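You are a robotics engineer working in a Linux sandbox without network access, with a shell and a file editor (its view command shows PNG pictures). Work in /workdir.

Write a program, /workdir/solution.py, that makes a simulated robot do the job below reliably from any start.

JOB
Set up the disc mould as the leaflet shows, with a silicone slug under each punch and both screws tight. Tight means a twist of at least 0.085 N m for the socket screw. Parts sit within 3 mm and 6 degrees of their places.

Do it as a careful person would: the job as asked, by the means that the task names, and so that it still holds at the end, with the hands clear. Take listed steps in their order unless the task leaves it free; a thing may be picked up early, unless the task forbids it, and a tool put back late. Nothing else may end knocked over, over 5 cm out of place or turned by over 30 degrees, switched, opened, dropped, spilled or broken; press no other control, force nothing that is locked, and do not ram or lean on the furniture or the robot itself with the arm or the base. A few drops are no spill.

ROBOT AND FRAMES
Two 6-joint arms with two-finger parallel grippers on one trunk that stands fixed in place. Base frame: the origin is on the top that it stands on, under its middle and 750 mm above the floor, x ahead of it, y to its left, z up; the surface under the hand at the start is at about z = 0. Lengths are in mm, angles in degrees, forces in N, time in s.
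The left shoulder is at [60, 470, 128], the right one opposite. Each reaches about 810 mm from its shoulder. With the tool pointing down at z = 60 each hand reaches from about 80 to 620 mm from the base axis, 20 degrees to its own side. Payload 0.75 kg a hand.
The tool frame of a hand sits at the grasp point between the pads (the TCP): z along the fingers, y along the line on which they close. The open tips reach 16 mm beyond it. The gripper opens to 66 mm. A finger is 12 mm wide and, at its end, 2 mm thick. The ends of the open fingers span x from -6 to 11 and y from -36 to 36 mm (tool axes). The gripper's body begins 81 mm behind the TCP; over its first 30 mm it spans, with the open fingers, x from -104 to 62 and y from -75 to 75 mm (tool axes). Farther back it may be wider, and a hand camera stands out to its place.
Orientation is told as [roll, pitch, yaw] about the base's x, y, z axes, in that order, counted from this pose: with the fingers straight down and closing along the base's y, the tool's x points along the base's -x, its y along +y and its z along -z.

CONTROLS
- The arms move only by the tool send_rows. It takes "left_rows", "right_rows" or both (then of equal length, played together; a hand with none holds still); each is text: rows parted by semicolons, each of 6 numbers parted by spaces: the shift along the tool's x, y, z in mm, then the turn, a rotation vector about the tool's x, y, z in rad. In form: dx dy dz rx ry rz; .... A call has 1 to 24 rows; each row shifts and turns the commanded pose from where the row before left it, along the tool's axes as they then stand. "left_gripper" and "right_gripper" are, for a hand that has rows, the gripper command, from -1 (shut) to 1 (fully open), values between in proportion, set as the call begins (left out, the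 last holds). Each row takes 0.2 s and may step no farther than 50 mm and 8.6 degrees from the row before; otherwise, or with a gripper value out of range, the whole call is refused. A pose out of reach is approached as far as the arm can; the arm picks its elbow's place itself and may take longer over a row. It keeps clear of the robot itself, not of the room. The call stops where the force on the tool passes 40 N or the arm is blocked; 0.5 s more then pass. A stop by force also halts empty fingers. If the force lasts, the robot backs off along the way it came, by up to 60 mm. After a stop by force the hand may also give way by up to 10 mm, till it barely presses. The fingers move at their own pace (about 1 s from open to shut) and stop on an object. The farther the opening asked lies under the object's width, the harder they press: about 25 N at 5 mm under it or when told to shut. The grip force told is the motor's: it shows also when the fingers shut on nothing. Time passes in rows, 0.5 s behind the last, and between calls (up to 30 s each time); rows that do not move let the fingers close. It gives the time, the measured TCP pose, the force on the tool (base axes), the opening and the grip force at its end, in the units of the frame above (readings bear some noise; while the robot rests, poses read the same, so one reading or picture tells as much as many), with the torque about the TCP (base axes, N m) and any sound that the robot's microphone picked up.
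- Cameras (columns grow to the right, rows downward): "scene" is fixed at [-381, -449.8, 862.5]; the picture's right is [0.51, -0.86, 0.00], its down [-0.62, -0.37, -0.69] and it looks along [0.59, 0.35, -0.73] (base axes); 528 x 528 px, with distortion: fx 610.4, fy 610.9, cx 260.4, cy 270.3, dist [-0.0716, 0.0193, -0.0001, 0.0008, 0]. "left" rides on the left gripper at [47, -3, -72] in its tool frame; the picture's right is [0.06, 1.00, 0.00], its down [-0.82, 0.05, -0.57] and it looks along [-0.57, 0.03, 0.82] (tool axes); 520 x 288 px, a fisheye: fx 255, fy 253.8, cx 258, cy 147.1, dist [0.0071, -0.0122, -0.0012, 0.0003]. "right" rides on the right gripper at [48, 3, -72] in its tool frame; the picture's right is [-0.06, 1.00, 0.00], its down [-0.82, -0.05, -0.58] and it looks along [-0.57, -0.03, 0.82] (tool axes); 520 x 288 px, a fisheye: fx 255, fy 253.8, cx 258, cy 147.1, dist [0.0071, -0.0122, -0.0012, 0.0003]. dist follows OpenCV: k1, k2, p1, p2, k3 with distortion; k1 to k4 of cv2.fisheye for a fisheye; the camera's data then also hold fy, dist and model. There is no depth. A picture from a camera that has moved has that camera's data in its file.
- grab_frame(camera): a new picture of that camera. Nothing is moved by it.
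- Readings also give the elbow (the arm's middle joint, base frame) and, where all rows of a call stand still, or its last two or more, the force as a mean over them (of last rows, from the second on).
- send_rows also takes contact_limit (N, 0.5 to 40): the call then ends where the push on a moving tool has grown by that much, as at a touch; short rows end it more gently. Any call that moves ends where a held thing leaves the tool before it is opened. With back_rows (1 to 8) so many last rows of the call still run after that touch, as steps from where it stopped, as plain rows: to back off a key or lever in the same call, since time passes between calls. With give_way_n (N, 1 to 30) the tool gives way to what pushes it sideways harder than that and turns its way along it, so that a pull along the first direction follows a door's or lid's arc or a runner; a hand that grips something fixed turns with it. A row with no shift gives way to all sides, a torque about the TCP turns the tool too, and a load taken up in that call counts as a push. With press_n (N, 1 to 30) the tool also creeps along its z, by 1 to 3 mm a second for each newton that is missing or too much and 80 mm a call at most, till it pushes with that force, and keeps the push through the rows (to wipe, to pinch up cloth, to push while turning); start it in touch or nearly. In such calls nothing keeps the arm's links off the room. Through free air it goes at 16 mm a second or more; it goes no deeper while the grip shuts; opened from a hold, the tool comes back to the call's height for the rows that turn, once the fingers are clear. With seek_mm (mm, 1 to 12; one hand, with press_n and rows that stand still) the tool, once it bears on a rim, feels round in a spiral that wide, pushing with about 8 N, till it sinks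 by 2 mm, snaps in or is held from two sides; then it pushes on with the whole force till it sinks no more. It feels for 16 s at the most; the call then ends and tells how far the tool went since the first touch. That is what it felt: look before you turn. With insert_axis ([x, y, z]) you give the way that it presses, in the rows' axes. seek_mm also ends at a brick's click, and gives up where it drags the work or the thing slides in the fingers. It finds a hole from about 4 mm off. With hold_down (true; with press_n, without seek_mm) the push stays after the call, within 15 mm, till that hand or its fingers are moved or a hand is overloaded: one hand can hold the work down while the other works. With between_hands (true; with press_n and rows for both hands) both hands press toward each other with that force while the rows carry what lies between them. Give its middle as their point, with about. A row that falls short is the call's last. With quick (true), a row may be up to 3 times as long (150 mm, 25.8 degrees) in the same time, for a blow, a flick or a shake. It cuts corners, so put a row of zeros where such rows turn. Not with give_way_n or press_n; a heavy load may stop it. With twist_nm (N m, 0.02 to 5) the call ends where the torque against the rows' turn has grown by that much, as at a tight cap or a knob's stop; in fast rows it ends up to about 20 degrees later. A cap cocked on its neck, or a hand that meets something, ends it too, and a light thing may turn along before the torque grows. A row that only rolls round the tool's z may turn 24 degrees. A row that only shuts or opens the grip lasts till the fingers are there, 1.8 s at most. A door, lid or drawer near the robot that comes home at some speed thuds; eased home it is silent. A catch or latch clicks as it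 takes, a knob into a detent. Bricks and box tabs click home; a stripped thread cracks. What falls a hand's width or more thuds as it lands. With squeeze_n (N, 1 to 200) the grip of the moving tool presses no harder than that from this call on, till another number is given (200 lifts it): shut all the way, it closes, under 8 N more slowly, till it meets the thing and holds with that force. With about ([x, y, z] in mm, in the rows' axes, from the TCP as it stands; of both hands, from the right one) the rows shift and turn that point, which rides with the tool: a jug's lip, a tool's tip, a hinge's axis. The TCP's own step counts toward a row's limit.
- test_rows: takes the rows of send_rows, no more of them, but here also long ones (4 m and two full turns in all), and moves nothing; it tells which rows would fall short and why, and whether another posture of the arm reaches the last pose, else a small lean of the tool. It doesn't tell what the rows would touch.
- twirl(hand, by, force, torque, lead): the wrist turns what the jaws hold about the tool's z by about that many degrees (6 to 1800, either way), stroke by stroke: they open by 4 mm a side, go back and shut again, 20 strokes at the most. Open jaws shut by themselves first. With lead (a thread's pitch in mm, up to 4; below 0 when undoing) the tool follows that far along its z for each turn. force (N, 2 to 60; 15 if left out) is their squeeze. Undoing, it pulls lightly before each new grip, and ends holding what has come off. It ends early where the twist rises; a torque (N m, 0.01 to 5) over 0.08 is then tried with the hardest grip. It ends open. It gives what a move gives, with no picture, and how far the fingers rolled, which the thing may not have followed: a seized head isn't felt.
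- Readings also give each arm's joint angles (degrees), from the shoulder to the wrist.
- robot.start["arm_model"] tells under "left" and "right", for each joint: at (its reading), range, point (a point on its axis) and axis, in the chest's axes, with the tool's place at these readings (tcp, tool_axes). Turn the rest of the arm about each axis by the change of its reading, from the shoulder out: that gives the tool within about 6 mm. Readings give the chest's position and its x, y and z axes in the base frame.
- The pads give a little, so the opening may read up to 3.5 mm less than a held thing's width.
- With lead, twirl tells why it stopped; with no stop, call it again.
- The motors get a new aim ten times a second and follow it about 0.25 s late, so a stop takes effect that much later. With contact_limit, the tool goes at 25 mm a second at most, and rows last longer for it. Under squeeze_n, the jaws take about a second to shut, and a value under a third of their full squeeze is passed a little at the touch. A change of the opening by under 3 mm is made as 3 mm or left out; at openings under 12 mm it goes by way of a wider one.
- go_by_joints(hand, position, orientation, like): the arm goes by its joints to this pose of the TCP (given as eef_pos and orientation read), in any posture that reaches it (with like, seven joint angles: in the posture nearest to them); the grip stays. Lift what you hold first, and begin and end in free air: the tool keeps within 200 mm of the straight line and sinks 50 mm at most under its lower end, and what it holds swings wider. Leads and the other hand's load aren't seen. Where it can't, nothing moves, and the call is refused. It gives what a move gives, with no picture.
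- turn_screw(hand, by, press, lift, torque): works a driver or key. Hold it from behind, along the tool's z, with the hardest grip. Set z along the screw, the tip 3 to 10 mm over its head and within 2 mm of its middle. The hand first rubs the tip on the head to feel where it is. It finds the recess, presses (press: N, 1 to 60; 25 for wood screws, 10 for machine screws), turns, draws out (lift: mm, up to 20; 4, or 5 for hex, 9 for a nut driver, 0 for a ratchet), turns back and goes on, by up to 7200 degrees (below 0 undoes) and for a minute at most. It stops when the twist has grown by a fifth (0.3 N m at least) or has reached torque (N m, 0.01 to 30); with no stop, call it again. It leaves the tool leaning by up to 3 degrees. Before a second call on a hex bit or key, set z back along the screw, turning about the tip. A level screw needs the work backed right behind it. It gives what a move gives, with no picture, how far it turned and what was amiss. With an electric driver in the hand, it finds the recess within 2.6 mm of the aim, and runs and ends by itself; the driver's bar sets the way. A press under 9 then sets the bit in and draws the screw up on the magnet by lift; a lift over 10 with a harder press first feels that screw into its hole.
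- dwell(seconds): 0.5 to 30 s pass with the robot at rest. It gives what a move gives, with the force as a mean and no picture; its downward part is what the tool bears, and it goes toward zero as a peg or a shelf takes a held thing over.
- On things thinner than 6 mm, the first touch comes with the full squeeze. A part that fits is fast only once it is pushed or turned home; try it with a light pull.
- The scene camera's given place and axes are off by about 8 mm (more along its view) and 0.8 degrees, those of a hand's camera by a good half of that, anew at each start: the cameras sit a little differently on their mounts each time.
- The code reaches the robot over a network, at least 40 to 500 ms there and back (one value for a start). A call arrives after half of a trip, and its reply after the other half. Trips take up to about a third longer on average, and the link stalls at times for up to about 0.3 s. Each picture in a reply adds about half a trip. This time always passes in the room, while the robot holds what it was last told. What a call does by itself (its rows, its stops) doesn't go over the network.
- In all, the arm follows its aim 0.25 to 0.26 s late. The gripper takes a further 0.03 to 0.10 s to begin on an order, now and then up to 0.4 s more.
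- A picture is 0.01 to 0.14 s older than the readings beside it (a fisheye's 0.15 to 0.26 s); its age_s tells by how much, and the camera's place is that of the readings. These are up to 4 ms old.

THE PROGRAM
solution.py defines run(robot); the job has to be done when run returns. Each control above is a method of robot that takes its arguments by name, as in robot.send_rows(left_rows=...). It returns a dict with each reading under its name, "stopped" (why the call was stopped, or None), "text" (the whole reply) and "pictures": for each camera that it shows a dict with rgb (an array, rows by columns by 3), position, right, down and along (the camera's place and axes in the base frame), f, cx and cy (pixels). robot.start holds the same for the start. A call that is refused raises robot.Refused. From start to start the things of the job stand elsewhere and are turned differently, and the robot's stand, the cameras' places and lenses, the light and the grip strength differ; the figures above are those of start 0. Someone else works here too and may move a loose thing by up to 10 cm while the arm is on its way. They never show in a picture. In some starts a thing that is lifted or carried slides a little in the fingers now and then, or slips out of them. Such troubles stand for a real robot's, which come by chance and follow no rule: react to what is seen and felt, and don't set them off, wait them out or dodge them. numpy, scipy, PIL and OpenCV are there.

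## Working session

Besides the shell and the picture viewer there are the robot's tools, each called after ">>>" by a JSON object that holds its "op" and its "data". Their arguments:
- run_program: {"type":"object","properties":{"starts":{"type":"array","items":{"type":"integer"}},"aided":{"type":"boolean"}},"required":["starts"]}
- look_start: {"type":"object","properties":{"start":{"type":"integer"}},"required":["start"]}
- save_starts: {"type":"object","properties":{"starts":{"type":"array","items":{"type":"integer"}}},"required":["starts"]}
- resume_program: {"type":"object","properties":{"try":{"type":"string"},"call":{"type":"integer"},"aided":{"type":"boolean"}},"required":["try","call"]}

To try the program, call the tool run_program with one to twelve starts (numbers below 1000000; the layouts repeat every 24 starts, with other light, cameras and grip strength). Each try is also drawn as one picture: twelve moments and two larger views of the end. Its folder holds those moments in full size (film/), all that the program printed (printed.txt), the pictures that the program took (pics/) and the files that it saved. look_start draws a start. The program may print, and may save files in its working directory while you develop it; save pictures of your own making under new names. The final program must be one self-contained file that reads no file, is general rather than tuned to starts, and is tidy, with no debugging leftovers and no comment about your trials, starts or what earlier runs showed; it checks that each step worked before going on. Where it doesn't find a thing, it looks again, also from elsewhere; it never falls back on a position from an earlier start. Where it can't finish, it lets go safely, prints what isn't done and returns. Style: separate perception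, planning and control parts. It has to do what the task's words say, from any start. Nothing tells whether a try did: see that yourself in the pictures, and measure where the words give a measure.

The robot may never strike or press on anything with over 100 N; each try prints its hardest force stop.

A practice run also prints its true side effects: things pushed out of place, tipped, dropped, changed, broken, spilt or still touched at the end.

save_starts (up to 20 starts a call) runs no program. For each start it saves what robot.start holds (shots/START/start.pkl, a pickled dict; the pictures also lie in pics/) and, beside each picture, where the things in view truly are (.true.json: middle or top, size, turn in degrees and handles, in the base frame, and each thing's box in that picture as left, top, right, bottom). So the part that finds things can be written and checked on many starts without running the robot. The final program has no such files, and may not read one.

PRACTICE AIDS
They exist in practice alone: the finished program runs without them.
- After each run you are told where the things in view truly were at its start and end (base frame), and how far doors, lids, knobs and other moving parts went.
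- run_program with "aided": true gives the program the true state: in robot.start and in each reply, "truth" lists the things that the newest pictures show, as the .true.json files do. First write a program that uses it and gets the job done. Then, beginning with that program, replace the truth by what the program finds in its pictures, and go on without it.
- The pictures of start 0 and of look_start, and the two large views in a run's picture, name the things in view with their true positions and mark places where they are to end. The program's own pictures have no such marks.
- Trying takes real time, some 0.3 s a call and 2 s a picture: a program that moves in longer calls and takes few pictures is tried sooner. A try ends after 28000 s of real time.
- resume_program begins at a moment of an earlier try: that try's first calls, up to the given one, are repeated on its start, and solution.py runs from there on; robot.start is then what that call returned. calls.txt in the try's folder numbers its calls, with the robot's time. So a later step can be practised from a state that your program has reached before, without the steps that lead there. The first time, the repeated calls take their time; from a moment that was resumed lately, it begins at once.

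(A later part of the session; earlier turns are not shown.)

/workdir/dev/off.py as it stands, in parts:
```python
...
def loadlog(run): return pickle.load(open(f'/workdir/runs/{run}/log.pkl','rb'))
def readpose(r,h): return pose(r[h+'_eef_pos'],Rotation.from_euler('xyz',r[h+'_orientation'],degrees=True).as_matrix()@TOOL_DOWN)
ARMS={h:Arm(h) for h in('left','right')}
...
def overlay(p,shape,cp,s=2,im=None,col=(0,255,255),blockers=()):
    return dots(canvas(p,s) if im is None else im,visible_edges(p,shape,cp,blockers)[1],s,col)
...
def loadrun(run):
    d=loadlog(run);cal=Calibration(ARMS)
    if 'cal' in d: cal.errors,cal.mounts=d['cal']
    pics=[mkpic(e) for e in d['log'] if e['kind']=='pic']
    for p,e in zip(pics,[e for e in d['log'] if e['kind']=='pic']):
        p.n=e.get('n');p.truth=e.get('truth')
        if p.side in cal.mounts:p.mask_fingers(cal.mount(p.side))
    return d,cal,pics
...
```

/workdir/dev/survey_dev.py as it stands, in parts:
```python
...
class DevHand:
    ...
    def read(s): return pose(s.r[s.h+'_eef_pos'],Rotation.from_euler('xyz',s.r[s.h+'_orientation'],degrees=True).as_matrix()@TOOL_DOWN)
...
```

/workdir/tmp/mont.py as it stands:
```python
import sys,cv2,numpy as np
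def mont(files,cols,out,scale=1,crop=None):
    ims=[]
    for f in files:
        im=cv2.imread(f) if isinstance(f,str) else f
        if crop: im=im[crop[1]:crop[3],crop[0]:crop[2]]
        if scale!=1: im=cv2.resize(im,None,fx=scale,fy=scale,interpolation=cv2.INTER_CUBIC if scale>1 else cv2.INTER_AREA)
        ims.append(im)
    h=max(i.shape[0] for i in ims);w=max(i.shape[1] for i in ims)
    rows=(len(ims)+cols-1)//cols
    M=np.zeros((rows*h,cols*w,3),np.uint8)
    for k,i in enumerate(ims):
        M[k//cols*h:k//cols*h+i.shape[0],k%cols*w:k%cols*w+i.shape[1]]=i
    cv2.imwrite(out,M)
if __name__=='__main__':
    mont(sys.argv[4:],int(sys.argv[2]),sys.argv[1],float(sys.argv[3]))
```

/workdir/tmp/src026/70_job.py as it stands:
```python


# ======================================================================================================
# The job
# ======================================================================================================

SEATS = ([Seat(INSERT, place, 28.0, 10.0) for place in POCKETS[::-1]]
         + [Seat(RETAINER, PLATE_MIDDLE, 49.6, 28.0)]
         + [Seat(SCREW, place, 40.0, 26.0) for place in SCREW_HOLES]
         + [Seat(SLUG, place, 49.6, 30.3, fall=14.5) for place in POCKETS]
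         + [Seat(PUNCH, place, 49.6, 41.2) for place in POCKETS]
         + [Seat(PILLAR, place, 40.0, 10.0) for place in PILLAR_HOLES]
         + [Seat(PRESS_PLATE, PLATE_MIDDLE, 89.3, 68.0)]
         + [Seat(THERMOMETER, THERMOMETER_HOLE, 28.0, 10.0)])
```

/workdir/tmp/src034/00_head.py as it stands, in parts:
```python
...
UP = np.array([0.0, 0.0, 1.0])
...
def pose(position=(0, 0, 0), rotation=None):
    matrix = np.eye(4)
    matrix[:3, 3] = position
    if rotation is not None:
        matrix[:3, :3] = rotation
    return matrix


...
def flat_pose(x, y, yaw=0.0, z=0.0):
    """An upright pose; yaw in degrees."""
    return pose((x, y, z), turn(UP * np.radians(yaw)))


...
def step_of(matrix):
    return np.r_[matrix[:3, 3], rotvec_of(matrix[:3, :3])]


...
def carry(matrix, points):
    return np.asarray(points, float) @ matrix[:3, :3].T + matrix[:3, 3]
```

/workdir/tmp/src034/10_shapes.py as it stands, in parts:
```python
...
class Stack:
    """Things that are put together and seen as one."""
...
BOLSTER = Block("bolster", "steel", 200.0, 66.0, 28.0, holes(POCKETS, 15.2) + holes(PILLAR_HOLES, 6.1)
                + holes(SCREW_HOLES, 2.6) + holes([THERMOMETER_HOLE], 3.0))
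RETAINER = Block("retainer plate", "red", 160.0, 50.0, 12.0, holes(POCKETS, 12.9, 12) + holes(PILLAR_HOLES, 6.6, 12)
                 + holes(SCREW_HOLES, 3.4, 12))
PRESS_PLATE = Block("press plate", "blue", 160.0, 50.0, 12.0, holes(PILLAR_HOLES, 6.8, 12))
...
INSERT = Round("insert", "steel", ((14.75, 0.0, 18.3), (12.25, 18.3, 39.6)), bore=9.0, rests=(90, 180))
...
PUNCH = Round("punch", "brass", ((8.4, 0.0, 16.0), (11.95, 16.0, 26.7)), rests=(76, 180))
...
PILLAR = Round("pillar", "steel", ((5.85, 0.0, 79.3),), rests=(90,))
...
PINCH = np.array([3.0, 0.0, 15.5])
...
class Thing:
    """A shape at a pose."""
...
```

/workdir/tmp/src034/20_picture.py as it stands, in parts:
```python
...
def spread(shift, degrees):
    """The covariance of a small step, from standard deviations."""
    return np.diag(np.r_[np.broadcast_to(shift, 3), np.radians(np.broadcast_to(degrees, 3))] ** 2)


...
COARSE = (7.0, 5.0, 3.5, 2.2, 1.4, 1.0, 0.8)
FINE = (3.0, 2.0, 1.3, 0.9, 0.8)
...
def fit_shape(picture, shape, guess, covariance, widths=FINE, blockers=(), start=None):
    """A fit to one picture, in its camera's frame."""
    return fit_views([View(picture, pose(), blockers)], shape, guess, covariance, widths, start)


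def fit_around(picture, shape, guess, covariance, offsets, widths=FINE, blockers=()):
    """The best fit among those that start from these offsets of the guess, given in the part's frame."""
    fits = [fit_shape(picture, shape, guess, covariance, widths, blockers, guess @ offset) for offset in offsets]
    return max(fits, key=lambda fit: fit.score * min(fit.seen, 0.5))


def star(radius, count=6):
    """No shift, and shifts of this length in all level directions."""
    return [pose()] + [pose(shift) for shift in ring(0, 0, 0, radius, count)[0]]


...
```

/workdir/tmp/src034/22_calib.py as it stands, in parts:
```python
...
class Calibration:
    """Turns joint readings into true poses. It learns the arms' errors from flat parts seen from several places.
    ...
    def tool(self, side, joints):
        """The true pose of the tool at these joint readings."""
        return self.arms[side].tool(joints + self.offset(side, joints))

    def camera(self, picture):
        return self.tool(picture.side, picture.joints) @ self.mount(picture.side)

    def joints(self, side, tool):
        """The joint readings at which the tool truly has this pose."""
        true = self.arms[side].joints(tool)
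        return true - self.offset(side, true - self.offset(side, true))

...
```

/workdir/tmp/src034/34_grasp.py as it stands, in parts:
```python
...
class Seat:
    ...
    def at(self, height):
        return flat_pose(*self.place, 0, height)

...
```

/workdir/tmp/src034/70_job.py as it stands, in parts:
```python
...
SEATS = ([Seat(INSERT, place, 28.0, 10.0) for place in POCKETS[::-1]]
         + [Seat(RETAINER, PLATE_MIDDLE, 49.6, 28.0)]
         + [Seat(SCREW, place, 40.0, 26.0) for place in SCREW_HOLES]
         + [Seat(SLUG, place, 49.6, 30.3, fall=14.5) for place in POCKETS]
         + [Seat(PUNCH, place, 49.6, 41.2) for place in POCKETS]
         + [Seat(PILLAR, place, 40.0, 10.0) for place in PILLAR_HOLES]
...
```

```bash
cd /workdir; python - <<'E'
exec(open('/workdir/dev/off.py').read())
d=loadlog('034_start46')
e=[e for e in d['log'] if e['kind']=='pic'][-1]
for t in e['truth']: print(t)
E
grep -n "press plate" -A22 runs/034_start46/notes.txt | tail -60
```

```text
{'name': 'mould bolster', 'centre': [155.0, -55.0, 14.0], 'size': [200.0, 66.0, 28.0], 'yaw': -115.0, 'tilt': 0, 'foot_top_z': [0.0, 28.0]}
{'name': 'cavity insert', 'centre': [176.0, -12.0, 30.0], 'size': [30.0, 30.0, 40.0], 'yaw': -48.0, 'tilt': 0, 'foot_top_z': [10.0, 50.0]}
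{'name': 'silicone slug', 'centre': [176.0, -12.0, 35.0], 'size': [17.0, 17.0, 11.0], 'yaw': -61.0, 'tilt': 0, 'foot_top_z': [30.0, 41.0]}
{'name': 'cavity insert', 'centre': [145.0, -77.0, 30.0], 'size': [30.0, 30.0, 40.0], 'yaw': -99.0, 'tilt': 0, 'foot_top_z': [10.0, 50.0]}
{'name': 'silicone slug', 'centre': [160.0, -45.0, 35.0], 'size': [17.0, 17.0, 11.0], 'yaw': 0.0, 'tilt': 0, 'foot_top_z': [30.0, 41.0]}
{'name': 'brass punch', 'centre': [161.0, -45.0, 54.0], 'size': [25.0, 25.0, 27.0], 'yaw': 104.0, 'tilt': 0, 'foot_top_z': [41.0, 68.0]}
{'name': 'cavity insert', 'centre': [161.0, -45.0, 30.0], 'size': [30.0, 30.0, 40.0], 'yaw': -102.0, 'tilt': 0, 'foot_top_z': [10.0, 50.0]}
{'name': 'silicone slug', 'centre': [145.0, -77.0, 35.0], 'size': [17.0, 17.0, 11.0], 'yaw': 21.0, 'tilt': 0, 'foot_top_z': [30.0, 41.0]}
{'name': 'brass punch', 'centre': [145.0, -77.0, 54.0], 'size': [25.0, 25.0, 27.0], 'yaw': -23.0, 'tilt': 0, 'foot_top_z': [41.0, 68.0]}
{'name': 'retainer plate', 'centre': [160.0, -44.0, 34.0], 'size': [160.0, 50.0, 12.0], 'yaw': -115.0, 'tilt': 0, 'foot_top_z': [28.0, 40.0]}
{'name': 'press plate', 'centre': [162.0, -47.0, 74.0], 'size': [160.0, 50.0, 12.0], 'yaw': -115.0, 'tilt': 0, 'foot_top_z': [68.0, 80.0]}
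{'name': 'guide pillar', 'centre': [202.0, 11.0, 50.0], 'size': [12.0, 12.0, 80.0], 'yaw': -95.0, 'tilt': 3, 'foot_top_z': [10.0, 91.0]}
{'name': 'guide pillar', 'centre': [120.0, -101.0, 50.0], 'size': [12.0, 12.0, 80.0], 'yaw': -64.0, 'tilt': 2, 'foot_top_z': [10.0, 90.0]}
{'name': 'stem thermometer', 'centre': [118.0, -135.0, 34.0], 'size': [30.0, 30.0, 47.0], 'yaw': -35.0, 'tilt': 0, 'foot_top_z': [10.0, 57.0]}
{'name': 'socket screw', 'centre': [143.0, -111.0, 33.0], 'size': [10.0, 10.0, 26.0], 'yaw': -84.0, 'tilt': 0, 'foot_top_z': [20.0, 46.0]}
{'name': 'hex key', 'centre': [28.0, -279.0, 19.0], 'size': [95.0, 36.0, 5.0], 'yaw': -86.0, 'tilt': 0, 'foot_top_z': [16.0, 21.0], 'handles': [[12.0, -271.0, 19.0]]}
12:  82 cands press plate [([308.0, 111.0], 0, 99, 1.9)]
13-  82 cands key's stand [([27.0, -298.0], 0, 94, 0.81), ([-80.0, -385.0], 0, 0, 0.33)]
14-  82 cands insert [([75.0, 104.0], 0, 0, 2.06), ([3.0, 187.0], 0, 0, 1.86), ([7.0, 276.0], 0, 0, 1.19)]
15-  82 cands punch [([41.0, -137.0], 0, 0, 2.21), ([141.0, -347.0], 0, 0, 1.45), ([140.0, -248.0], 0, 0, 1.31)]
16-  82 cands slug [([241.0, -195.0], 0, 0, 2.56), ([245.0, -295.0], 0, 0, 1.94), ([189.0, -381.0], 0, 0, 1.49)]
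17-  82 == set in the insert at (24.0, 0.0) 
18-  82 cal [array([-0.76,  0.09,  0.05,  1.76,  2.02,  1.  ,  0.15, -0.02]), array([-0.35, -0.06,  0.23,  1.63,  1.05,  2.57,  0.2 , -0.24])]
19-  82 [('bols', [150.0, -55.0]), ('rack', [316.0, -300.0]), ('scre', [307.0, -201.0]), ('scre', [311.0, -242.0]), ('pill', [315.0, -290.0]), ('pill', [320.0, -339.0]), ('ther', [326.0, -397.0]), ('reta', [145.0, 147.0]), ('pres', [309.0, 110.0]), ('inse', [75.0, 104.0]), ('inse', [3.0, 187.0]), ('inse', [7.0, 276.0]), ('punc', [41.0, -137.0]), ('punc', [141.0, -347.0]), ('punc', [140.0, -248.0]), ('slug', [241.0, -195.0]), ('slug', [245.0, -295.0]), ('slug', [189.0, -381.0]), ('leaf', [437.0, 27.0])]
20-  82  take insert left 0 255 [  2.98 186.64   0.  ] 0
21-  87   spare insert 0.75 1.00 [ 0.61 -0.34 -0.03 -0.28 -0.09 -0.  ]
22-  89   spare insert 0.72 1.00 [-0.14  0.17  0.15 -0.33  0.05 -0.  ]
23-  94   shut 24.1 33.2 [-0.6  -0.58  0.84]
24-  96   held 0.68 0.77 [-0.04 -0.02 -0.44  0.01 -0.17 -0.  ] slid 0.58 [-4.16 -0.32  3.1   0.97 -7.69 -0.15] 24.1 
25-  99   held 0.69 0.77 [-0.12 -0.05 -0.36 -0.54 -0.37 -0.01] slid 0.55 [-3.97 -0.28  2.91  1.44 -7.57 -0.13] 24.1 
26-  99   group bolster 0.91 0.32 [ 0.37  0.14  0.02 -0.02 -0.08 -0.  ]
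27-  99   target 0.91 0.32 [ 0. -0.  0.]
28- 101   held 0.72 0.77 [-0.16 -0.1  -0.29 -0.3  -0.36 -0.01] slid 0.55 [-3.81 -0.21  2.77  0.96 -7.28 -0.09] 24.1 
29- 101   group bolster 0.93 0.31 [ 0.09  0.02 -0.22 -0.02 -0.05 -0.02]
30- 101   target 0.92 0.31 [-0.    0.    0.01]
31- 101   peck (0, 0) [ 0.95 -1.57  9.85 -0.25 -0.    0.12]
32- 102      gap 9.8 miss 0.7 down 3.0 lag -inf [-0.6   1.36  4.65] 1.7
33- 103      gap 4.6 miss 2.3 down 2.1 lag -1.9 [-0.65  0.1   0.63] 1.3
34- 104      gap 0.6 miss 0.7 down 1.7 lag -0.4 [-0.44 -0.54  0.4 ] 0.8
--
480:1010 == set in the press plate at (-12.0, 0.0) 
481:1012  take press plate left 0 180 [308.7  110.48  -0.  ] 0
482:1016   spare press plate 0.95 0.65 [ 0.16 -0.33 -0.81 -0.03 -0.03 -0.02]
483:1018   spare press plate 0.94 0.65 [ 0.21 -0.47  0.15 -0.07 -0.04  0.02]
484-1025   shut 49.6 32.6 [ 1.04 -0.32 -0.52]
485-1027   held 0.91 0.58 [ 0.19 -0.    0.01 -0.08  0.09  0.3 ] slid 0.91 [ 0.31 -0.   -0.01 -0.08  0.06  0.3 ] 49.6 
486-1030   held 0.90 0.58 [ 0.1  -0.01 -0.02 -0.06  0.15  0.29] slid 0.90 [ 0.16 -0.01 -0.04 -0.05  0.14  0.29] 49.6 
487-1030   group bolster 0.78 0.22 [-0.19 -0.24 -0.15 -0.48  0.27 -0.26]
488-1033   held 0.91 0.58 [ 0.11 -0.    0.03 -0.04  0.11  0.29] slid 0.91 [ 0.14 -0.    0.04 -0.02  0.08  0.29] 49.6 
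489-1033   group bolster 0.00 0.00 [ 0.  0.  0.  0. -0.  0.]
490-1033   peck (0, 0) [-0.64 -0.4   8.73 -0.03  0.    0.07]
491-1034      gap 8.7 miss 0.7 down 3.0 lag -inf [-0.79  0.06  5.47] -3.0
492-1035      gap 5.5 miss 0.9 down 3.0 lag 1.9 [ 0.82 -0.34  4.35] 1.5
493-1036      gap 4.3 miss 0.8 down 1.8 lag -2.3 [-0.34  1.25  0.3 ] -2.7
494-1037      gap 0.3 miss 1.3 down 0.0 lag -3.9 [ 0.66 -0.06 -1.35] 0.2
495-1038      gap -1.4 miss 0.7 down 1.7 lag -2.9 [ 0.57 -0.73 -2.09] 1.9
496-1039      gap -2.1 miss 1.1 down 1.7 lag -3.9 [ 0.2   0.78 -4.77] -2.4
497-1050      sunk 1.5 lag 3.3 11.5
498-1050   sunk to 67.5
499-1054   group bolster 0.89 0.61 [ 1.94  2.33 -0.3  -0.05 -0.14 -0.37]
500-1054   judge 0.90 0.55 [ 0.04  0.01 -0.06  0.05 -0.14 -0.04]
501-1054 == set in the thermometer at (88.0, 0.0) 
502-1056  take thermometer right 16 15 [ 326.11 -397.19    4.  ] 0
503-1060   group rack 0.91 0.99 [-0.56 -0.4  -0.5   0.48  0.04 -0.02]
504-1060   spare thermometer 0.79 0.80 [-0.35 -0.06  0.11 -0.01 -0.08 -0.  ]
505-1062   spare thermometer 0.79 0.78 [-0.22  0.06  0.23 -0.   -0.07 -0.  ]
```

```bash
cd /workdir; sed -i "2i NAMES={'cavity insert':INSERT,'retainer plate':RETAINER,'press plate':PRESS_PLATE,'brass punch':PUNCH,'silicone slug':SLUG,'socket screw':SCREW,'guide pillar':PILLAR,'stem thermometer':THERMOMETER,'mould bolster':BOLSTER}" tmp/fin.py; python tmp/fin.py 031 034; for r in runs/034_start*; do echo $r; grep -A60 "== set in the press" $r/notes.txt | grep -B3 -A3 "sunk to" | head -7| grep "sunk\|group\|judge"; done
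```

```text
start13 pre (0.4 1.4) y0 ret (-1.0 -0.3) y0 pil (0.5 0.9 t2) (0.3 -0.3 t1) z pu41 pu41 pu41 in10 in10 in10 pi10 pi10 pl68 pl28 sl30 sl30 sl30 sc20 sc26 sc20 th9
start14 pre (1.8 -0.4) y0 ret (-0.2 -0.1) y1 pil (-0.0 -0.3 t1) (0.7 -0.0 t1) (-2.1 1.4 t0) z pu41 pu41 pu41 in10 in10 in10 pi10 pi49 pi10 pl68 pl28 sl30 sl30 sl30 sc20 sc20 th10
start15 pre (1.1 -2.4) y0 ret (-0.0 0.6) y0 pil (0.5 -0.8 t2) (0.5 -1.0 t2) z pu41 pu41 pu41 in10 in10 in10 pi10 pi10 pl68 pl28 sl30 sl30 sl30 sc20 sc20 th9
start16 pre (0.8 0.1) y-1 ret (-1.3 -0.5) y0 pil (0.1 0.5 t0) (-0.6 -0.8 t0) z pu41 pu41 pu41 in10 in10 in10 pi10 pi10 pl68 pl28 sl30 sl30 sl30 sc20 sc20 th10
start41 pre (-0.1 -0.5) y0 ret (-0.6 0.8) y-1 pil (0.4 0.8 t0) (-0.2 -0.9 t0) z pu41 pu41 pu41 in10 in10 in10 pi10 pi10 pl68 pl28 sl30 sl30 sl30 sc20 sc20 th10
start42 pre (1.6 -0.7) y0 ret (0.6 -0.4) y0 pil (-0.0 0.3 t1) (0.5 -0.0 t1) z pu41 pu41 pu41 in10 in10 in10 pi10 pi10 pl68 pl28 sl30 sl30 sl30 sc20 th9
start43 pre (1.3 -1.1) y-1 ret (-0.4 0.4) y-1 pil (0.6 0.4 t1) (0.3 -1.1 t2) (-2.2 -2.4 t1) z pu41 pu41 pu41 in10 in10 in10 pi10 pi50 pi10 pl68 pl28 sl30 sl30 sl30 sc20 sc20 th9
start44 pre (1.2 0.4) y0 ret (-1.0 0.3) y0 pil (0.2 -0.5 t1) (-0.4 0.3 t0) z pu41 pu41 pu41 in10 in10 in10 pi10 pi10 pl68 pl28 sl30 sl30 sl30 sc20 sc20 th9
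start45 pre (1.3 1.0) y-1 ret (-0.1 0.5) y-1 pil (1.0 1.5 t1) (0.3 0.1 t1) z pu41 pu41 pu41 in10 in10 in10 pi10 pi10 pl68 pl28 sl30 sl30 sl30 sc23 sc20 th9
start46 pre (1.8 3.0) y0 ret (-0.1 -0.1) y0 pil (0.3 1.7 t3) (0.5 0.7 t2) z pu41 pu41 pu41 in10 in10 in10 pi10 pi10 pl68 pl28 sl30 sl30 sl30 sc20 sc20 th10
start47 pre (3.0 -0.7) y-1 ret (1.0 -0.6) y-1 pil (1.4 -0.2 t2) (1.5 -1.0 t2) z pu41 pu41 pu41 in10 in10 in10 pi10 pi10 pl68 pl28 sl30 sl30 sl30 sc20 th10
start48 pre (-0.0 -1.0) y0 ret (0.6 -0.2) y0 pil (0.2 0.8 t0) (0.2 -0.5 t0) z pu41 pu41 pu41 in10 in10 in10 pi10 pi10 pl68 pl28 sl30 sl30 sl30 sc20 th10
start49 pre (1.0 -0.6) y-1 ret (0.0 -0.6) y0 pil (0.2 -0.2 t0) (-2.2 -1.2 t1) (-0.2 -1.1 t0) z pu41 pu41 pu41 in10 in10 in10 pi10 pi49 pi10 pl68 pl28 sl30 sl30 sl30 sc20 sc20 th9
start50 pre (1.8 -0.4) y0 ret (0.8 -0.3) y-1 pil (1.1 0.5 t1) (0.7 -0.0 t1) (-2.5 -0.5 t1) z pu41 pu41 pu41 in10 in10 in10 pi10 pi50 pi10 pl68 pl28 sl30 sl30 sl30 sc20 th9
start51 pre (-1.5 -1.4) y0 ret (-0.2 0.3) y0 pil (0.1 0.5 t1) (-0.6 -0.8 t2) (-2.4 0.5 t1) z pu41 pu41 pu41 in10 in10 in10 pi10 pi49 pi10 pl68 pl28 sl30 sl30 sl30 sc20 th10
start52 pre (1.8 0.3) y0 ret (-0.1 0.8) y0 pil (0.9 0.1 t1) (0.7 0.9 t1) z pu41 pu41 pu41 in10 in10 in10 pi10 pi10 pl68 pl28 sl30 sl30 sl30 sc20 sc20 th9
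runs/034_start41
1026      sunk 1.6 lag 5.6 6.1
1026   sunk to 67.6
1030   group bolster 0.82 0.58 [-0.22 -0.11 -0.11 -0.11 -0.09 -0.12]
1030   judge 0.91 0.52 [ 0.06 -0.02  0.14  0.06 -0.13 -0.14]
runs/034_start42
1306      sunk 1.1 lag 5.5 13.2
1306   sunk to 67.1
1310   group bolster 0.89 0.61 [ 3.97 -0.13  0.15  0.07 -0.15 -0.36]
1310   judge 0.90 0.55 [ 0.06  0.01 -0.13  0.03 -0.19  0.01]
runs/034_start43
1155      sunk 1.5 lag 5.3 4.7
1155   sunk to 67.5
1159   group bolster 0.86 0.61 [ 1.34 -0.68  0.37  0.12 -0.14 -0.46]
1159   judge 0.89 0.55 [ 0.14 -0.01  0.05 -0.08 -0.11 -0.01]
runs/034_start44
1301      sunk 2.3 lag 4.5 9.5
1301   sunk to 68.3
1305   group bolster 0.90 0.61 [ 0.4   2.22 -0.04  0.13 -0.23 -0.27]
1305   judge 0.94 0.55 [ 0.15  0.01  0.09 -0.   -0.16  0.03]
runs/034_start45
1060      sunk 2.7 lag 4.1 6.8
1060   sunk to 68.7
1064   group bolster 0.85 0.60 [ 1.47  0.55  0.23  0.15 -0.22 -0.4 ]
1064   judge 0.89 0.55 [ 0.16  0.01  0.04 -0.02 -0.18  0.03]
runs/034_start46
1050      sunk 1.5 lag 3.3 11.5
1050   sunk to 67.5
1054   group bolster 0.89 0.61 [ 1.94  2.33 -0.3  -0.05 -0.14 -0.37]
1054   judge 0.90 0.55 [ 0.04  0.01 -0.06  0.05 -0.14 -0.04]
runs/034_start47
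1217      sunk 1.9 lag 4.5 5.2
1217   sunk to 67.9
1221   group bolster 0.89 0.59 [ 2.71 -0.34  0.25  0.13 -0.17 -0.55]
1221   judge 0.91 0.54 [ 0.06  0.02 -0.12 -0.04 -0.15  0.04]
runs/034_start48
1231      sunk 7.1 lag 4.2 1.7
1234      sunk 3.0 lag 4.6 3.1
1234   sunk to 69.0
1238   group bolster 0.87 0.59 [ 0.8  -1.37 -0.26 -0.11 -0.11  0.37]
1238   judge 0.93 0.54 [ 0.01 -0.03  0.04  0.05 -0.15 -0.12]
runs/034_start49
1308      sunk 1.9 lag 3.9 11.9
1308   sunk to 67.9
1312   group bolster 0.86 0.63 [ 1.84  0.12 -0.68  0.04 -0.14 -0.41]
1312   judge 0.92 0.57 [ 0.13 -0.01  0.11  0.07 -0.19 -0.08]
runs/034_start50
1010      sunk 11.3 lag 4.3 2.1
1015      sunk 2.6 lag 4.5 4.7
1015   sunk to 68.6
1019   group bolster 0.84 0.59 [ 1.84  0.16  0.48  0.31 -0.33  0.33]
1019   judge 0.89 0.54 [ 0.15  0.01 -0.01  0.05 -0.24  0.12]
runs/034_start51
1353      sunk 2.0 lag 4.6 5.6
1353   sunk to 68.0
1357   group bolster 0.88 0.63 [-1.22 -1.32 -0.51  0.1  -0.25 -0.21]
1357   judge 0.92 0.57 [ 0.05 -0.    0.08  0.03 -0.12 -0.04]
runs/034_start52
1141      sunk 2.5 lag 5.9 8.7
1141   sunk to 68.5
1145   group bolster 0.84 0.61 [ 1.08  0.01 -0.27  0.09 -0.16 -0.61]
1145   judge 0.87 0.55 [ 0.14  0.    0.1   0.03 -0.15 -0.08]
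```

```bash
cd /workdir; cat > tmp/pp.py <<'E'
exec(open('/workdir/dev/off.py').read())
import re
for run in sorted(sum((glob.glob('/workdir/runs/%s_start*'%a) for a in sys.argv[1:]),[]),key=lambda r:int(r.split('start')[1])):
    d=loadlog(run.split('/')[-1]);cal=Calibration(ARMS);cal.errors,cal.mounts=d['cal']
    L=open(run+'/notes.txt').read().split('== set in the press plate')[-1].split('== set in the therm')[0].split('\n')
    pk=[l for l in L if 'peck' in l][-1];n0=int(pk.split()[0]);off=np.array([float(x) for x in re.findall(r'\[(.*)\]',pk)[-1].split()])
    n1=int([l for l in L if 'sunk to' in l][-1].split()[0])
    R={e['n']:e for e in d['log']};h='left'
    T=lambda n:cal.tool(h,ARMS[h].joints(readpose(R[n]['r'],h)))
    foot=inv(T(n0))@pose(carry(T(n0),PINCH)-UP*3.5)
    Bm=d['B'][:3,:3].T
    s=run.split('/')[-1][4:]
    for n in (n1-6,n1-3,n1-1,n1,n1+1,n1+2):
        p=off[:3]+(T(n)@foot)[:3,3]-(T(n0)@foot)[:3,3];s+=' '+str((Bm@p).round(1))
    print(s)
E
python tmp/pp.py 031 034; cat src/20_picture.py
```

```text
start13 [  0.3   1.1 -13. ] [  0.7   1.5 -20. ] [  1.1   1.9 -21.7] [  1.2   2.  -21.8] [  1.2   2.  -21.5] [  1.5   2.1 -21.6]
start14 [  1.9   0.2 -12. ] [  1.2   0.2 -18.5] [  1.5  -0.2 -21.9] [  2.1  -0.1 -22.4] [  2.1   0.  -22.6] [  1.9   0.1 -22.5]
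start15 [  0.1  -2.5 -11.5] [  0.2  -2.3 -17.8] [  1.1  -2.1 -20.1] [  1.3  -2.1 -20.7] [  1.4  -2.  -20.6] [  1.5  -2.1 -20.4]
start16 [  0.5   0.4 -13.8] [  0.7   0.4 -20.1] [  1.7   0.8 -21.7] [  1.8   0.8 -21.7] [  1.8   0.9 -21.6] [  2.1   0.9 -21.6]
start41 [  0.2  -0.1 -11.1] [  0.5  -0.6 -17.6] [  0.6  -0.6 -21.5] [  1.   -0.5 -21.7] [  1.6  -0.6 -21.7] [  2.1  -0.5 -21.5]
start42 [  0.5   0.  -14.8] [  1.7  -0.3 -20.9] [  2.9  -0.4 -22.1] [  3.1  -0.5 -22.2] [  3.1  -0.6 -22. ] [  3.1  -0.6 -22. ]
start43 [  0.8  -0.6 -13.7] [  1.4  -0.4 -20.8] [  2.3  -0.7 -21.6] [  2.8  -1.  -21.8] [  3.   -1.1 -21.7] [  3.2  -1.  -21.6]
start44 [  0.2   0.6 -12.3] [  0.8   0.7 -18.3] [  1.4   1.  -20.4] [  2.2   0.9 -21. ] [  2.4   1.  -21.1] [  2.4   1.  -21. ]
start45 [  0.    0.6 -12.6] [  0.2   1.1 -17.7] [  1.8   0.8 -20.4] [  2.2   0.7 -20.6] [  2.    0.7 -20.6] [  2.2   0.7 -20.5]
start46 [  1.3   1.4 -11.7] [  1.3   1.1 -18.1] [  1.8   1.8 -21.6] [  2.    2.  -21.8] [  2.4   2.  -21.6] [  3.    2.9 -21.7]
start47 [  2.3   0.1 -10.1] [  1.7   0.  -15.5] [  2.    0.1 -20.6] [  2.5  -0.  -21.4] [  2.6   0.1 -21.4] [  2.7   0.1 -21.3]
start48 [ -0.1  -1.3 -10.7] [ -0.3  -1.2 -16.2] [ -1.1  -1.3 -20. ] [ -0.7  -1.4 -20.3] [ -0.6  -1.3 -20.2] [ -0.4  -1.1 -19.8]
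start49 [ -0.4  -0.7 -10.4] [ -0.2  -0.8 -17.9] [ -0.1  -0.5 -20.5] [  0.6   0.1 -21.4] [  0.8   0.2 -21.4] [  0.8   0.2 -21.2]
start50 [  1.4  -1.7 -10.2] [  0.3  -0.4 -17.2] [  1.9  -0.4 -19.4] [  2.5  -0.2 -20.7] [  2.5  -0.3 -20.7] [  2.3  -0.3 -20.5]
start51 [ -2.   -1.  -14.1] [ -1.9  -1.1 -20.8] [ -1.2  -1.3 -21.1] [ -1.   -1.3 -21.3] [ -0.7  -1.3 -21.5] [ -0.6  -1.  -21.4]
start52 [  0.4  -1.2 -12. ] [  0.5  -1.1 -17.7] [  1.7  -1.2 -20.6] [  2.1  -1.3 -20.8] [  2.1  -1.3 -20.7] [  2.   -1.2 -20.6]


# ======================================================================================================
# Perception: pictures, and shapes fitted to their edges
# ======================================================================================================

class Picture:
    """A picture of a hand camera, with the arm's joints and the fingers' opening at that moment."""

    def __init__(self, data, side, joints, opening):
        self.side, self.joints, self.opening = side, joints, opening
        self.focal = np.array([data["f"], data["fy"]])
        self.centre = np.array([data["cx"], data["cy"]])
        self.distortion = np.asarray(data["dist"], float)
        self.rgb = cv2.GaussianBlur(np.asarray(data["rgb"], np.float32), (0, 0), 0.7)
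        rows, columns = self.rgb.shape[:2]
        self.lens = np.zeros((rows, columns), np.uint8)
        cv2.circle(self.lens, (columns // 2, rows // 2), columns // 2 - 4, 1, -1)
        self.lens[:3] = self.lens[-3:] = 0
        self.clear = self.lens

    def bend(self, angle):
        k, square = self.distortion, angle ** 2
        return 1 + square * (k[0] + square * (k[1] + square * (k[2] + square * k[3])))

    def project(self, points):
        out = np.hypot(points[..., 0], points[..., 1]) + 1e-9
        angle = np.minimum(np.arctan2(out, points[..., 2]), 1.6)
        return self.centre + self.focal * points[..., :2] * (angle * self.bend(angle) / out)[..., None]

    def rays(self, pixels):
        flat = (pixels - self.centre) / self.focal
        bent = norm(flat, axis=-1, keepdims=True) + 1e-9
        angle = bent
        for _ in range(5):
            angle = bent / self.bend(angle)
        return np.concatenate([flat / bent * np.sin(angle), np.cos(angle)], axis=-1)

    def mask_fingers(self, tool_camera):
        covered = np.zeros_like(self.lens)
        rows, columns = covered.shape
        for outline, edge in zip(Fingers(self.opening).outlines(), (-40, columns + 40)):
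            pixels = self.project(carry(inv(tool_camera), outline))
            knuckle = pixels[0, 1] - 14
            pixels = np.r_[pixels, [(edge, rows + 100), (edge, knuckle), (pixels[0, 0], knuckle)]]
            cv2.fillPoly(covered, [np.round(pixels).astype(np.int32)], 1)
        self.clear = self.lens * (cv2.dilate(covered, np.ones((5, 5))) == 0)

    def shows(self, pixels):
        column, row = np.round(pixels[..., 0]).astype(int), np.round(pixels[..., 1]).astype(int)
        rows, columns = self.clear.shape
        return self.clear[np.clip(row, 0, rows - 1), np.clip(column, 0, columns - 1)] > 0

    def sample(self, pixels, image=None):
        """Values at pixels, which come as rows of points."""
        pixels = np.asarray(pixels, np.float32)
        return cv2.remap(self.rgb if image is None else image, pixels[..., 0], pixels[..., 1], cv2.INTER_CUBIC,
                         borderMode=cv2.BORDER_REPLICATE)

    def edges_across(self, pixels, normals, reach, keep=3):
        """Offsets along the normals, and strengths (0 to 1), of the strongest edges near each pixel."""
        offsets = np.arange(-np.ceil(reach) - 1, np.ceil(reach) + 1.01, 0.5)
        tangents = normals[:, ::-1] * (1, -1)
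        profile = np.mean([self.sample((pixels + side * tangents)[:, None] + offsets[:, None] * normals[:, None])
                           for side in (-1, 0, 1)], axis=0)
        slope = norm(profile[:, 2:] - profile[:, :-2], axis=2)
        before, here, after = slope[:, :-2], slope[:, 1:-1], slope[:, 2:]
        peaks = np.where((here > before) & (here >= after), here, 0)
        within = np.clip(0.5 * (before - after) / np.minimum(before - 2 * here + after, -1e-6), -0.5, 0.5)
        best = np.argsort(-peaks, axis=1)[:, :keep]
        strength = np.take_along_axis(peaks, best, 1) ** 2
        return offsets[2:-2][best] + 0.5 * np.take_along_axis(within, best, 1), strength / (strength + 7.0 ** 2)


@dataclass
class Fit:
    """A part's pose, how well its edges match and what share of them is seen.

    The information is that of a small step in the part's own frame.
    """
    pose: np.ndarray
    score: float = 0.0
    seen: float = 0.0
    information: np.ndarray = field(default_factory=lambda: np.zeros((6, 6)))
    points: int = 0

    @property
    def support(self):
        """How many more edge points match than would by chance."""
        return self.points * (self.score - 0.45)


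def spread(shift, degrees):
    """The covariance of a small step, from standard deviations."""
    return np.diag(np.r_[np.broadcast_to(shift, 3), np.radians(np.broadcast_to(degrees, 3))] ** 2)


def adjoint(a_b):
    """Maps a small step in frame b to the same motion as a step in frame a."""
    rotation = a_b[:3, :3]
    return np.block([[rotation, np.cross(a_b[:3, 3], rotation.T).T], [np.zeros((3, 3)), rotation]])


def spread_in(a_b, covariance):
    """A covariance given in frame b, seen in frame a."""
    return adjoint(a_b) @ covariance @ adjoint(a_b).T


def pixels_and_normals(picture, camera_part, points, tangents):
    pixels = picture.project(carry(camera_part, points))
    along = picture.project(carry(camera_part, points + 0.1 * tangents)) - pixels
    return pixels, along[:, ::-1] * (1, -1) / (norm(along, axis=1, keepdims=True) + 1e-12)


def visible_edges(picture, shape, camera_part, blockers):
    """The shape's edge points that the picture shows, their pixels and normals, and their share of all its edges."""
    points, tangents = shape.edges(inv(camera_part)[:3, 3])
    pixels, normals = pixels_and_normals(picture, camera_part, points, tangents)
    seen = picture.shows(pixels) & ~hidden_by(blockers, carry(camera_part, points), np.zeros(3))
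    return points[seen], pixels[seen], normals[seen], seen.sum() / max(len(seen), 1)


COARSE = (7.0, 5.0, 3.5, 2.2, 1.4, 1.0, 0.8)
FINE = (3.0, 2.0, 1.3, 0.9, 0.8)


@dataclass
class View:
    """A picture with its camera's pose in some frame. Blockers are things in the camera's frame that hide edges."""
    picture: Picture
    camera: np.ndarray
    blockers: list


class Edges:
    """The edges that a view shows within about a width, in pixels, of those of a shape at a pose."""

    NUDGES = np.array([0.01] * 3 + [1e-4] * 3)

    def __init__(self, view, shape, at, width):
        self.picture, self.frame, self.width = view.picture, inv(view.camera), width
        self.points, self.pixels, self.normals, self.seen = visible_edges(self.picture, shape, self.frame @ at, view.blockers)
        self.usable = len(self.points) >= 10
        if self.usable:
            self.offsets, self.strength = self.picture.edges_across(self.pixels, self.normals, max(3.0, 2 * width))
            self.slopes = np.stack([self.slide(at @ step_pose(step)) for step in np.diag(self.NUDGES)], 1) / self.NUDGES

    def slide(self, at):
        return ((self.picture.project(carry(self.frame @ at, self.points)) - self.pixels) * self.normals).sum(1)

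    def pull(self, at):
        """The information and the pull that these edges have on a step from this pose."""
        misses = self.offsets - self.slide(at)[:, None]
        weights = self.strength * np.exp(-0.5 * (misses / self.width) ** 2)
        weights /= (weights.sum(1, keepdims=True) + 0.15) * (1.5 * self.width) ** 2
        return self.slopes.T @ (self.slopes * weights.sum(1)[:, None]), self.slopes.T @ (weights * misses).sum(1)

    def matches(self, at):
        return (self.strength * np.exp(-0.5 * (self.offsets - self.slide(at)[:, None]) ** 2)).max(1)


def fit_views(views, shape, guess, covariance, widths=FINE, start=None):
    """Moves a shape from its guessed pose until its edges lie on those of the views, searching ever more narrowly.

    The covariance tells how far the guess may be off.
    """
    current, prior = guess if start is None else start, inv(covariance)
    for width in widths:
        found = [edges for edges in (Edges(view, shape, current, width) for view in views) if edges.usable]
        if not found:
            return Fit(current)
        for _ in range(3):
            information, pull = map(sum, zip(*(edges.pull(current) for edges in found)))
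            pull = pull - prior @ step_of(inv(guess) @ current)
            current = current @ step_pose(np.linalg.solve(information + prior, pull))
    matches = np.hstack([edges.matches(current) for edges in found])
    return Fit(current, matches.mean(), sum(edges.seen for edges in found), information, len(matches))


def fit_shape(picture, shape, guess, covariance, widths=FINE, blockers=(), start=None):
    """A fit to one picture, in its camera's frame."""
    return fit_views([View(picture, pose(), blockers)], shape, guess, covariance, widths, start)


def fit_around(picture, shape, guess, covariance, offsets, widths=FINE, blockers=()):
    """The best fit among those that start from these offsets of the guess, given in the part's frame."""
    fits = [fit_shape(picture, shape, guess, covariance, widths, blockers, guess @ offset) for offset in offsets]
    return max(fits, key=lambda fit: fit.score * min(fit.seen, 0.5))


def star(radius, count=6):
    """No shift, and shifts of this length in all level directions."""
    return [pose()] + [pose(shift) for shift in ring(0, 0, 0, radius, count)[0]]


def fit_resting(picture, camera, thing, covariance, offsets, widths, blockers, shape=None):
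    """Fits a thing of the base frame. Covariance and offsets are given in level axes at its middle."""
    level = inv(thing.pose) @ pose(thing.middle)
    return fit_around(picture, shape or thing.shape, inv(camera) @ thing.pose, spread_in(level, covariance),
                      [level @ offset @ inv(level) for offset in offsets], widths, blockers)
```

```bash
cd /workdir; cat > tmp/pp2.py <<'E'
exec(open('/workdir/dev/off.py').read())
exec(open('/workdir/src/70_job.py').read().split('@dataclass')[0])
ims=[]
for run in sorted(sum((glob.glob('/workdir/runs/%s_start*'%a) for a in sys.argv[1:]),[]),key=lambda r:int(r.split('start')[1])):
    d,cal,pics=loadrun(run.split('/')[-1])
    P=[p for p in pics if 'press plate' in p.tag][-1]
    T={t['name']:t for t in P.truth};B=flat_pose(*T['mould bolster']['centre'][:2],T['mould bolster']['yaw']);tr=carry(inv(B),T['press plate']['centre'])[:2]+(12,0)
    mem=[Thing(BOLSTER,pose())]+[Thing(s.shape,s.at(s.home)) for s in SEATS[:-2]];plate=Thing(PRESS_PLATE,SEATS[-2].at(68))
    cam=cal.camera(P);g=inv(cam)@d['B']
    whole=fit_around(P,Stack(tuple(mem+[plate])),g,spread((2,2,2.5),(.35,.35,.5)),[pose()],COARSE[2:])
    pf=fit_shape(P,PRESS_PLATE,whole.pose@plate.pose,spread((2,2,1.5),(.35,.35,1)),COARSE[2:])
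    s=run.split('/')[-1][4:]+' true '+str(tr.round(1))
    base=Stack(tuple(m for m in mem if m.shape in (BOLSTER,RETAINER)));bl=[Thing(PRESS_PLATE,pf.pose)]+[Thing(m.shape,whole.pose@m.pose) for m in mem if m.shape in(INSERT,PUNCH,PILLAR)]
    f=fit_around(P,base,pf.pose@inv(plate.pose),spread((2,2,.3),(.1,.1,1)),star(2.5),FINE,bl)
    s+=' est %s sc %.2f n %d'%((step_of(inv(f.pose@plate.pose)@pf.pose)*[1,1,1,57,57,57]).round(1),f.score,f.points)
    print(s)
    if len(ims)<4: ims.append(overlay(P,base,f.pose,2,blockers=bl))
cv2.imwrite('/workdir/tmp/v.png',np.vstack([np.hstack(ims[:2]),np.hstack(ims[2:])])[::1,::1])
E
python tmp/pp2.py 031 034
```

```text
start13 true [0.4 1.4] est [-0. -0.  0.  0.  0.  0.] sc 0.00 n 0
start14 true [ 1.8 -0.4] est [ 0. -0. -0. -0. -0.  0.] sc 0.00 n 0
start15 true [ 2.1 -2.3] est [-0.  0.  0.  0. -0.  0.] sc 0.00 n 0
start16 true [0.8 0.1] est [-0. -0.  0. -0. -0.  0.] sc 0.00 n 0
start41 true [-0.1 -0.5] est [ 0.  0.  0. -0.  0. -0.] sc 0.00 n 0
start42 true [ 3.5 -1.1] est [-0. -0.  0.  0.  0.  0.] sc 0.00 n 0
start43 true [ 1.3 -1.1] est [-0. -0.  0.  0. -0.  0.] sc 0.00 n 0
start44 true [1.2 0.4] est [0. 0. 0. 0. 0. 0.] sc 0.00 n 0
start45 true [2.2 0.5] est [-0.  0.  0.  0.  0. -0.] sc 0.00 n 0
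start46 true [1.8 3. ] est [ 0. -0.  0. -0. -0. -0.] sc 0.00 n 0
start47 true [ 4.  -0.7] est [ 0.  0.  0.  0. -0.  0.] sc 0.00 n 0
start48 true [-0. -1.] est [ 0.  -1.2  0.   0.   0.   0. ] sc 0.00 n 0
start49 true [ 1.  -0.6] est [ 0. -0.  0. -0. -0.  0.] sc 0.00 n 0
start50 true [ 1.8 -0.4] est [-0.  0.  0.  0. -0.  0.] sc 0.00 n 0
start51 true [-1.5 -1.4] est [ 0.  0.  0.  0. -0. -0.] sc 0.00 n 0
start52 true [1.8 0.3] est [-0. -0.  0.  0.  0. -0.] sc 0.00 n 0
```

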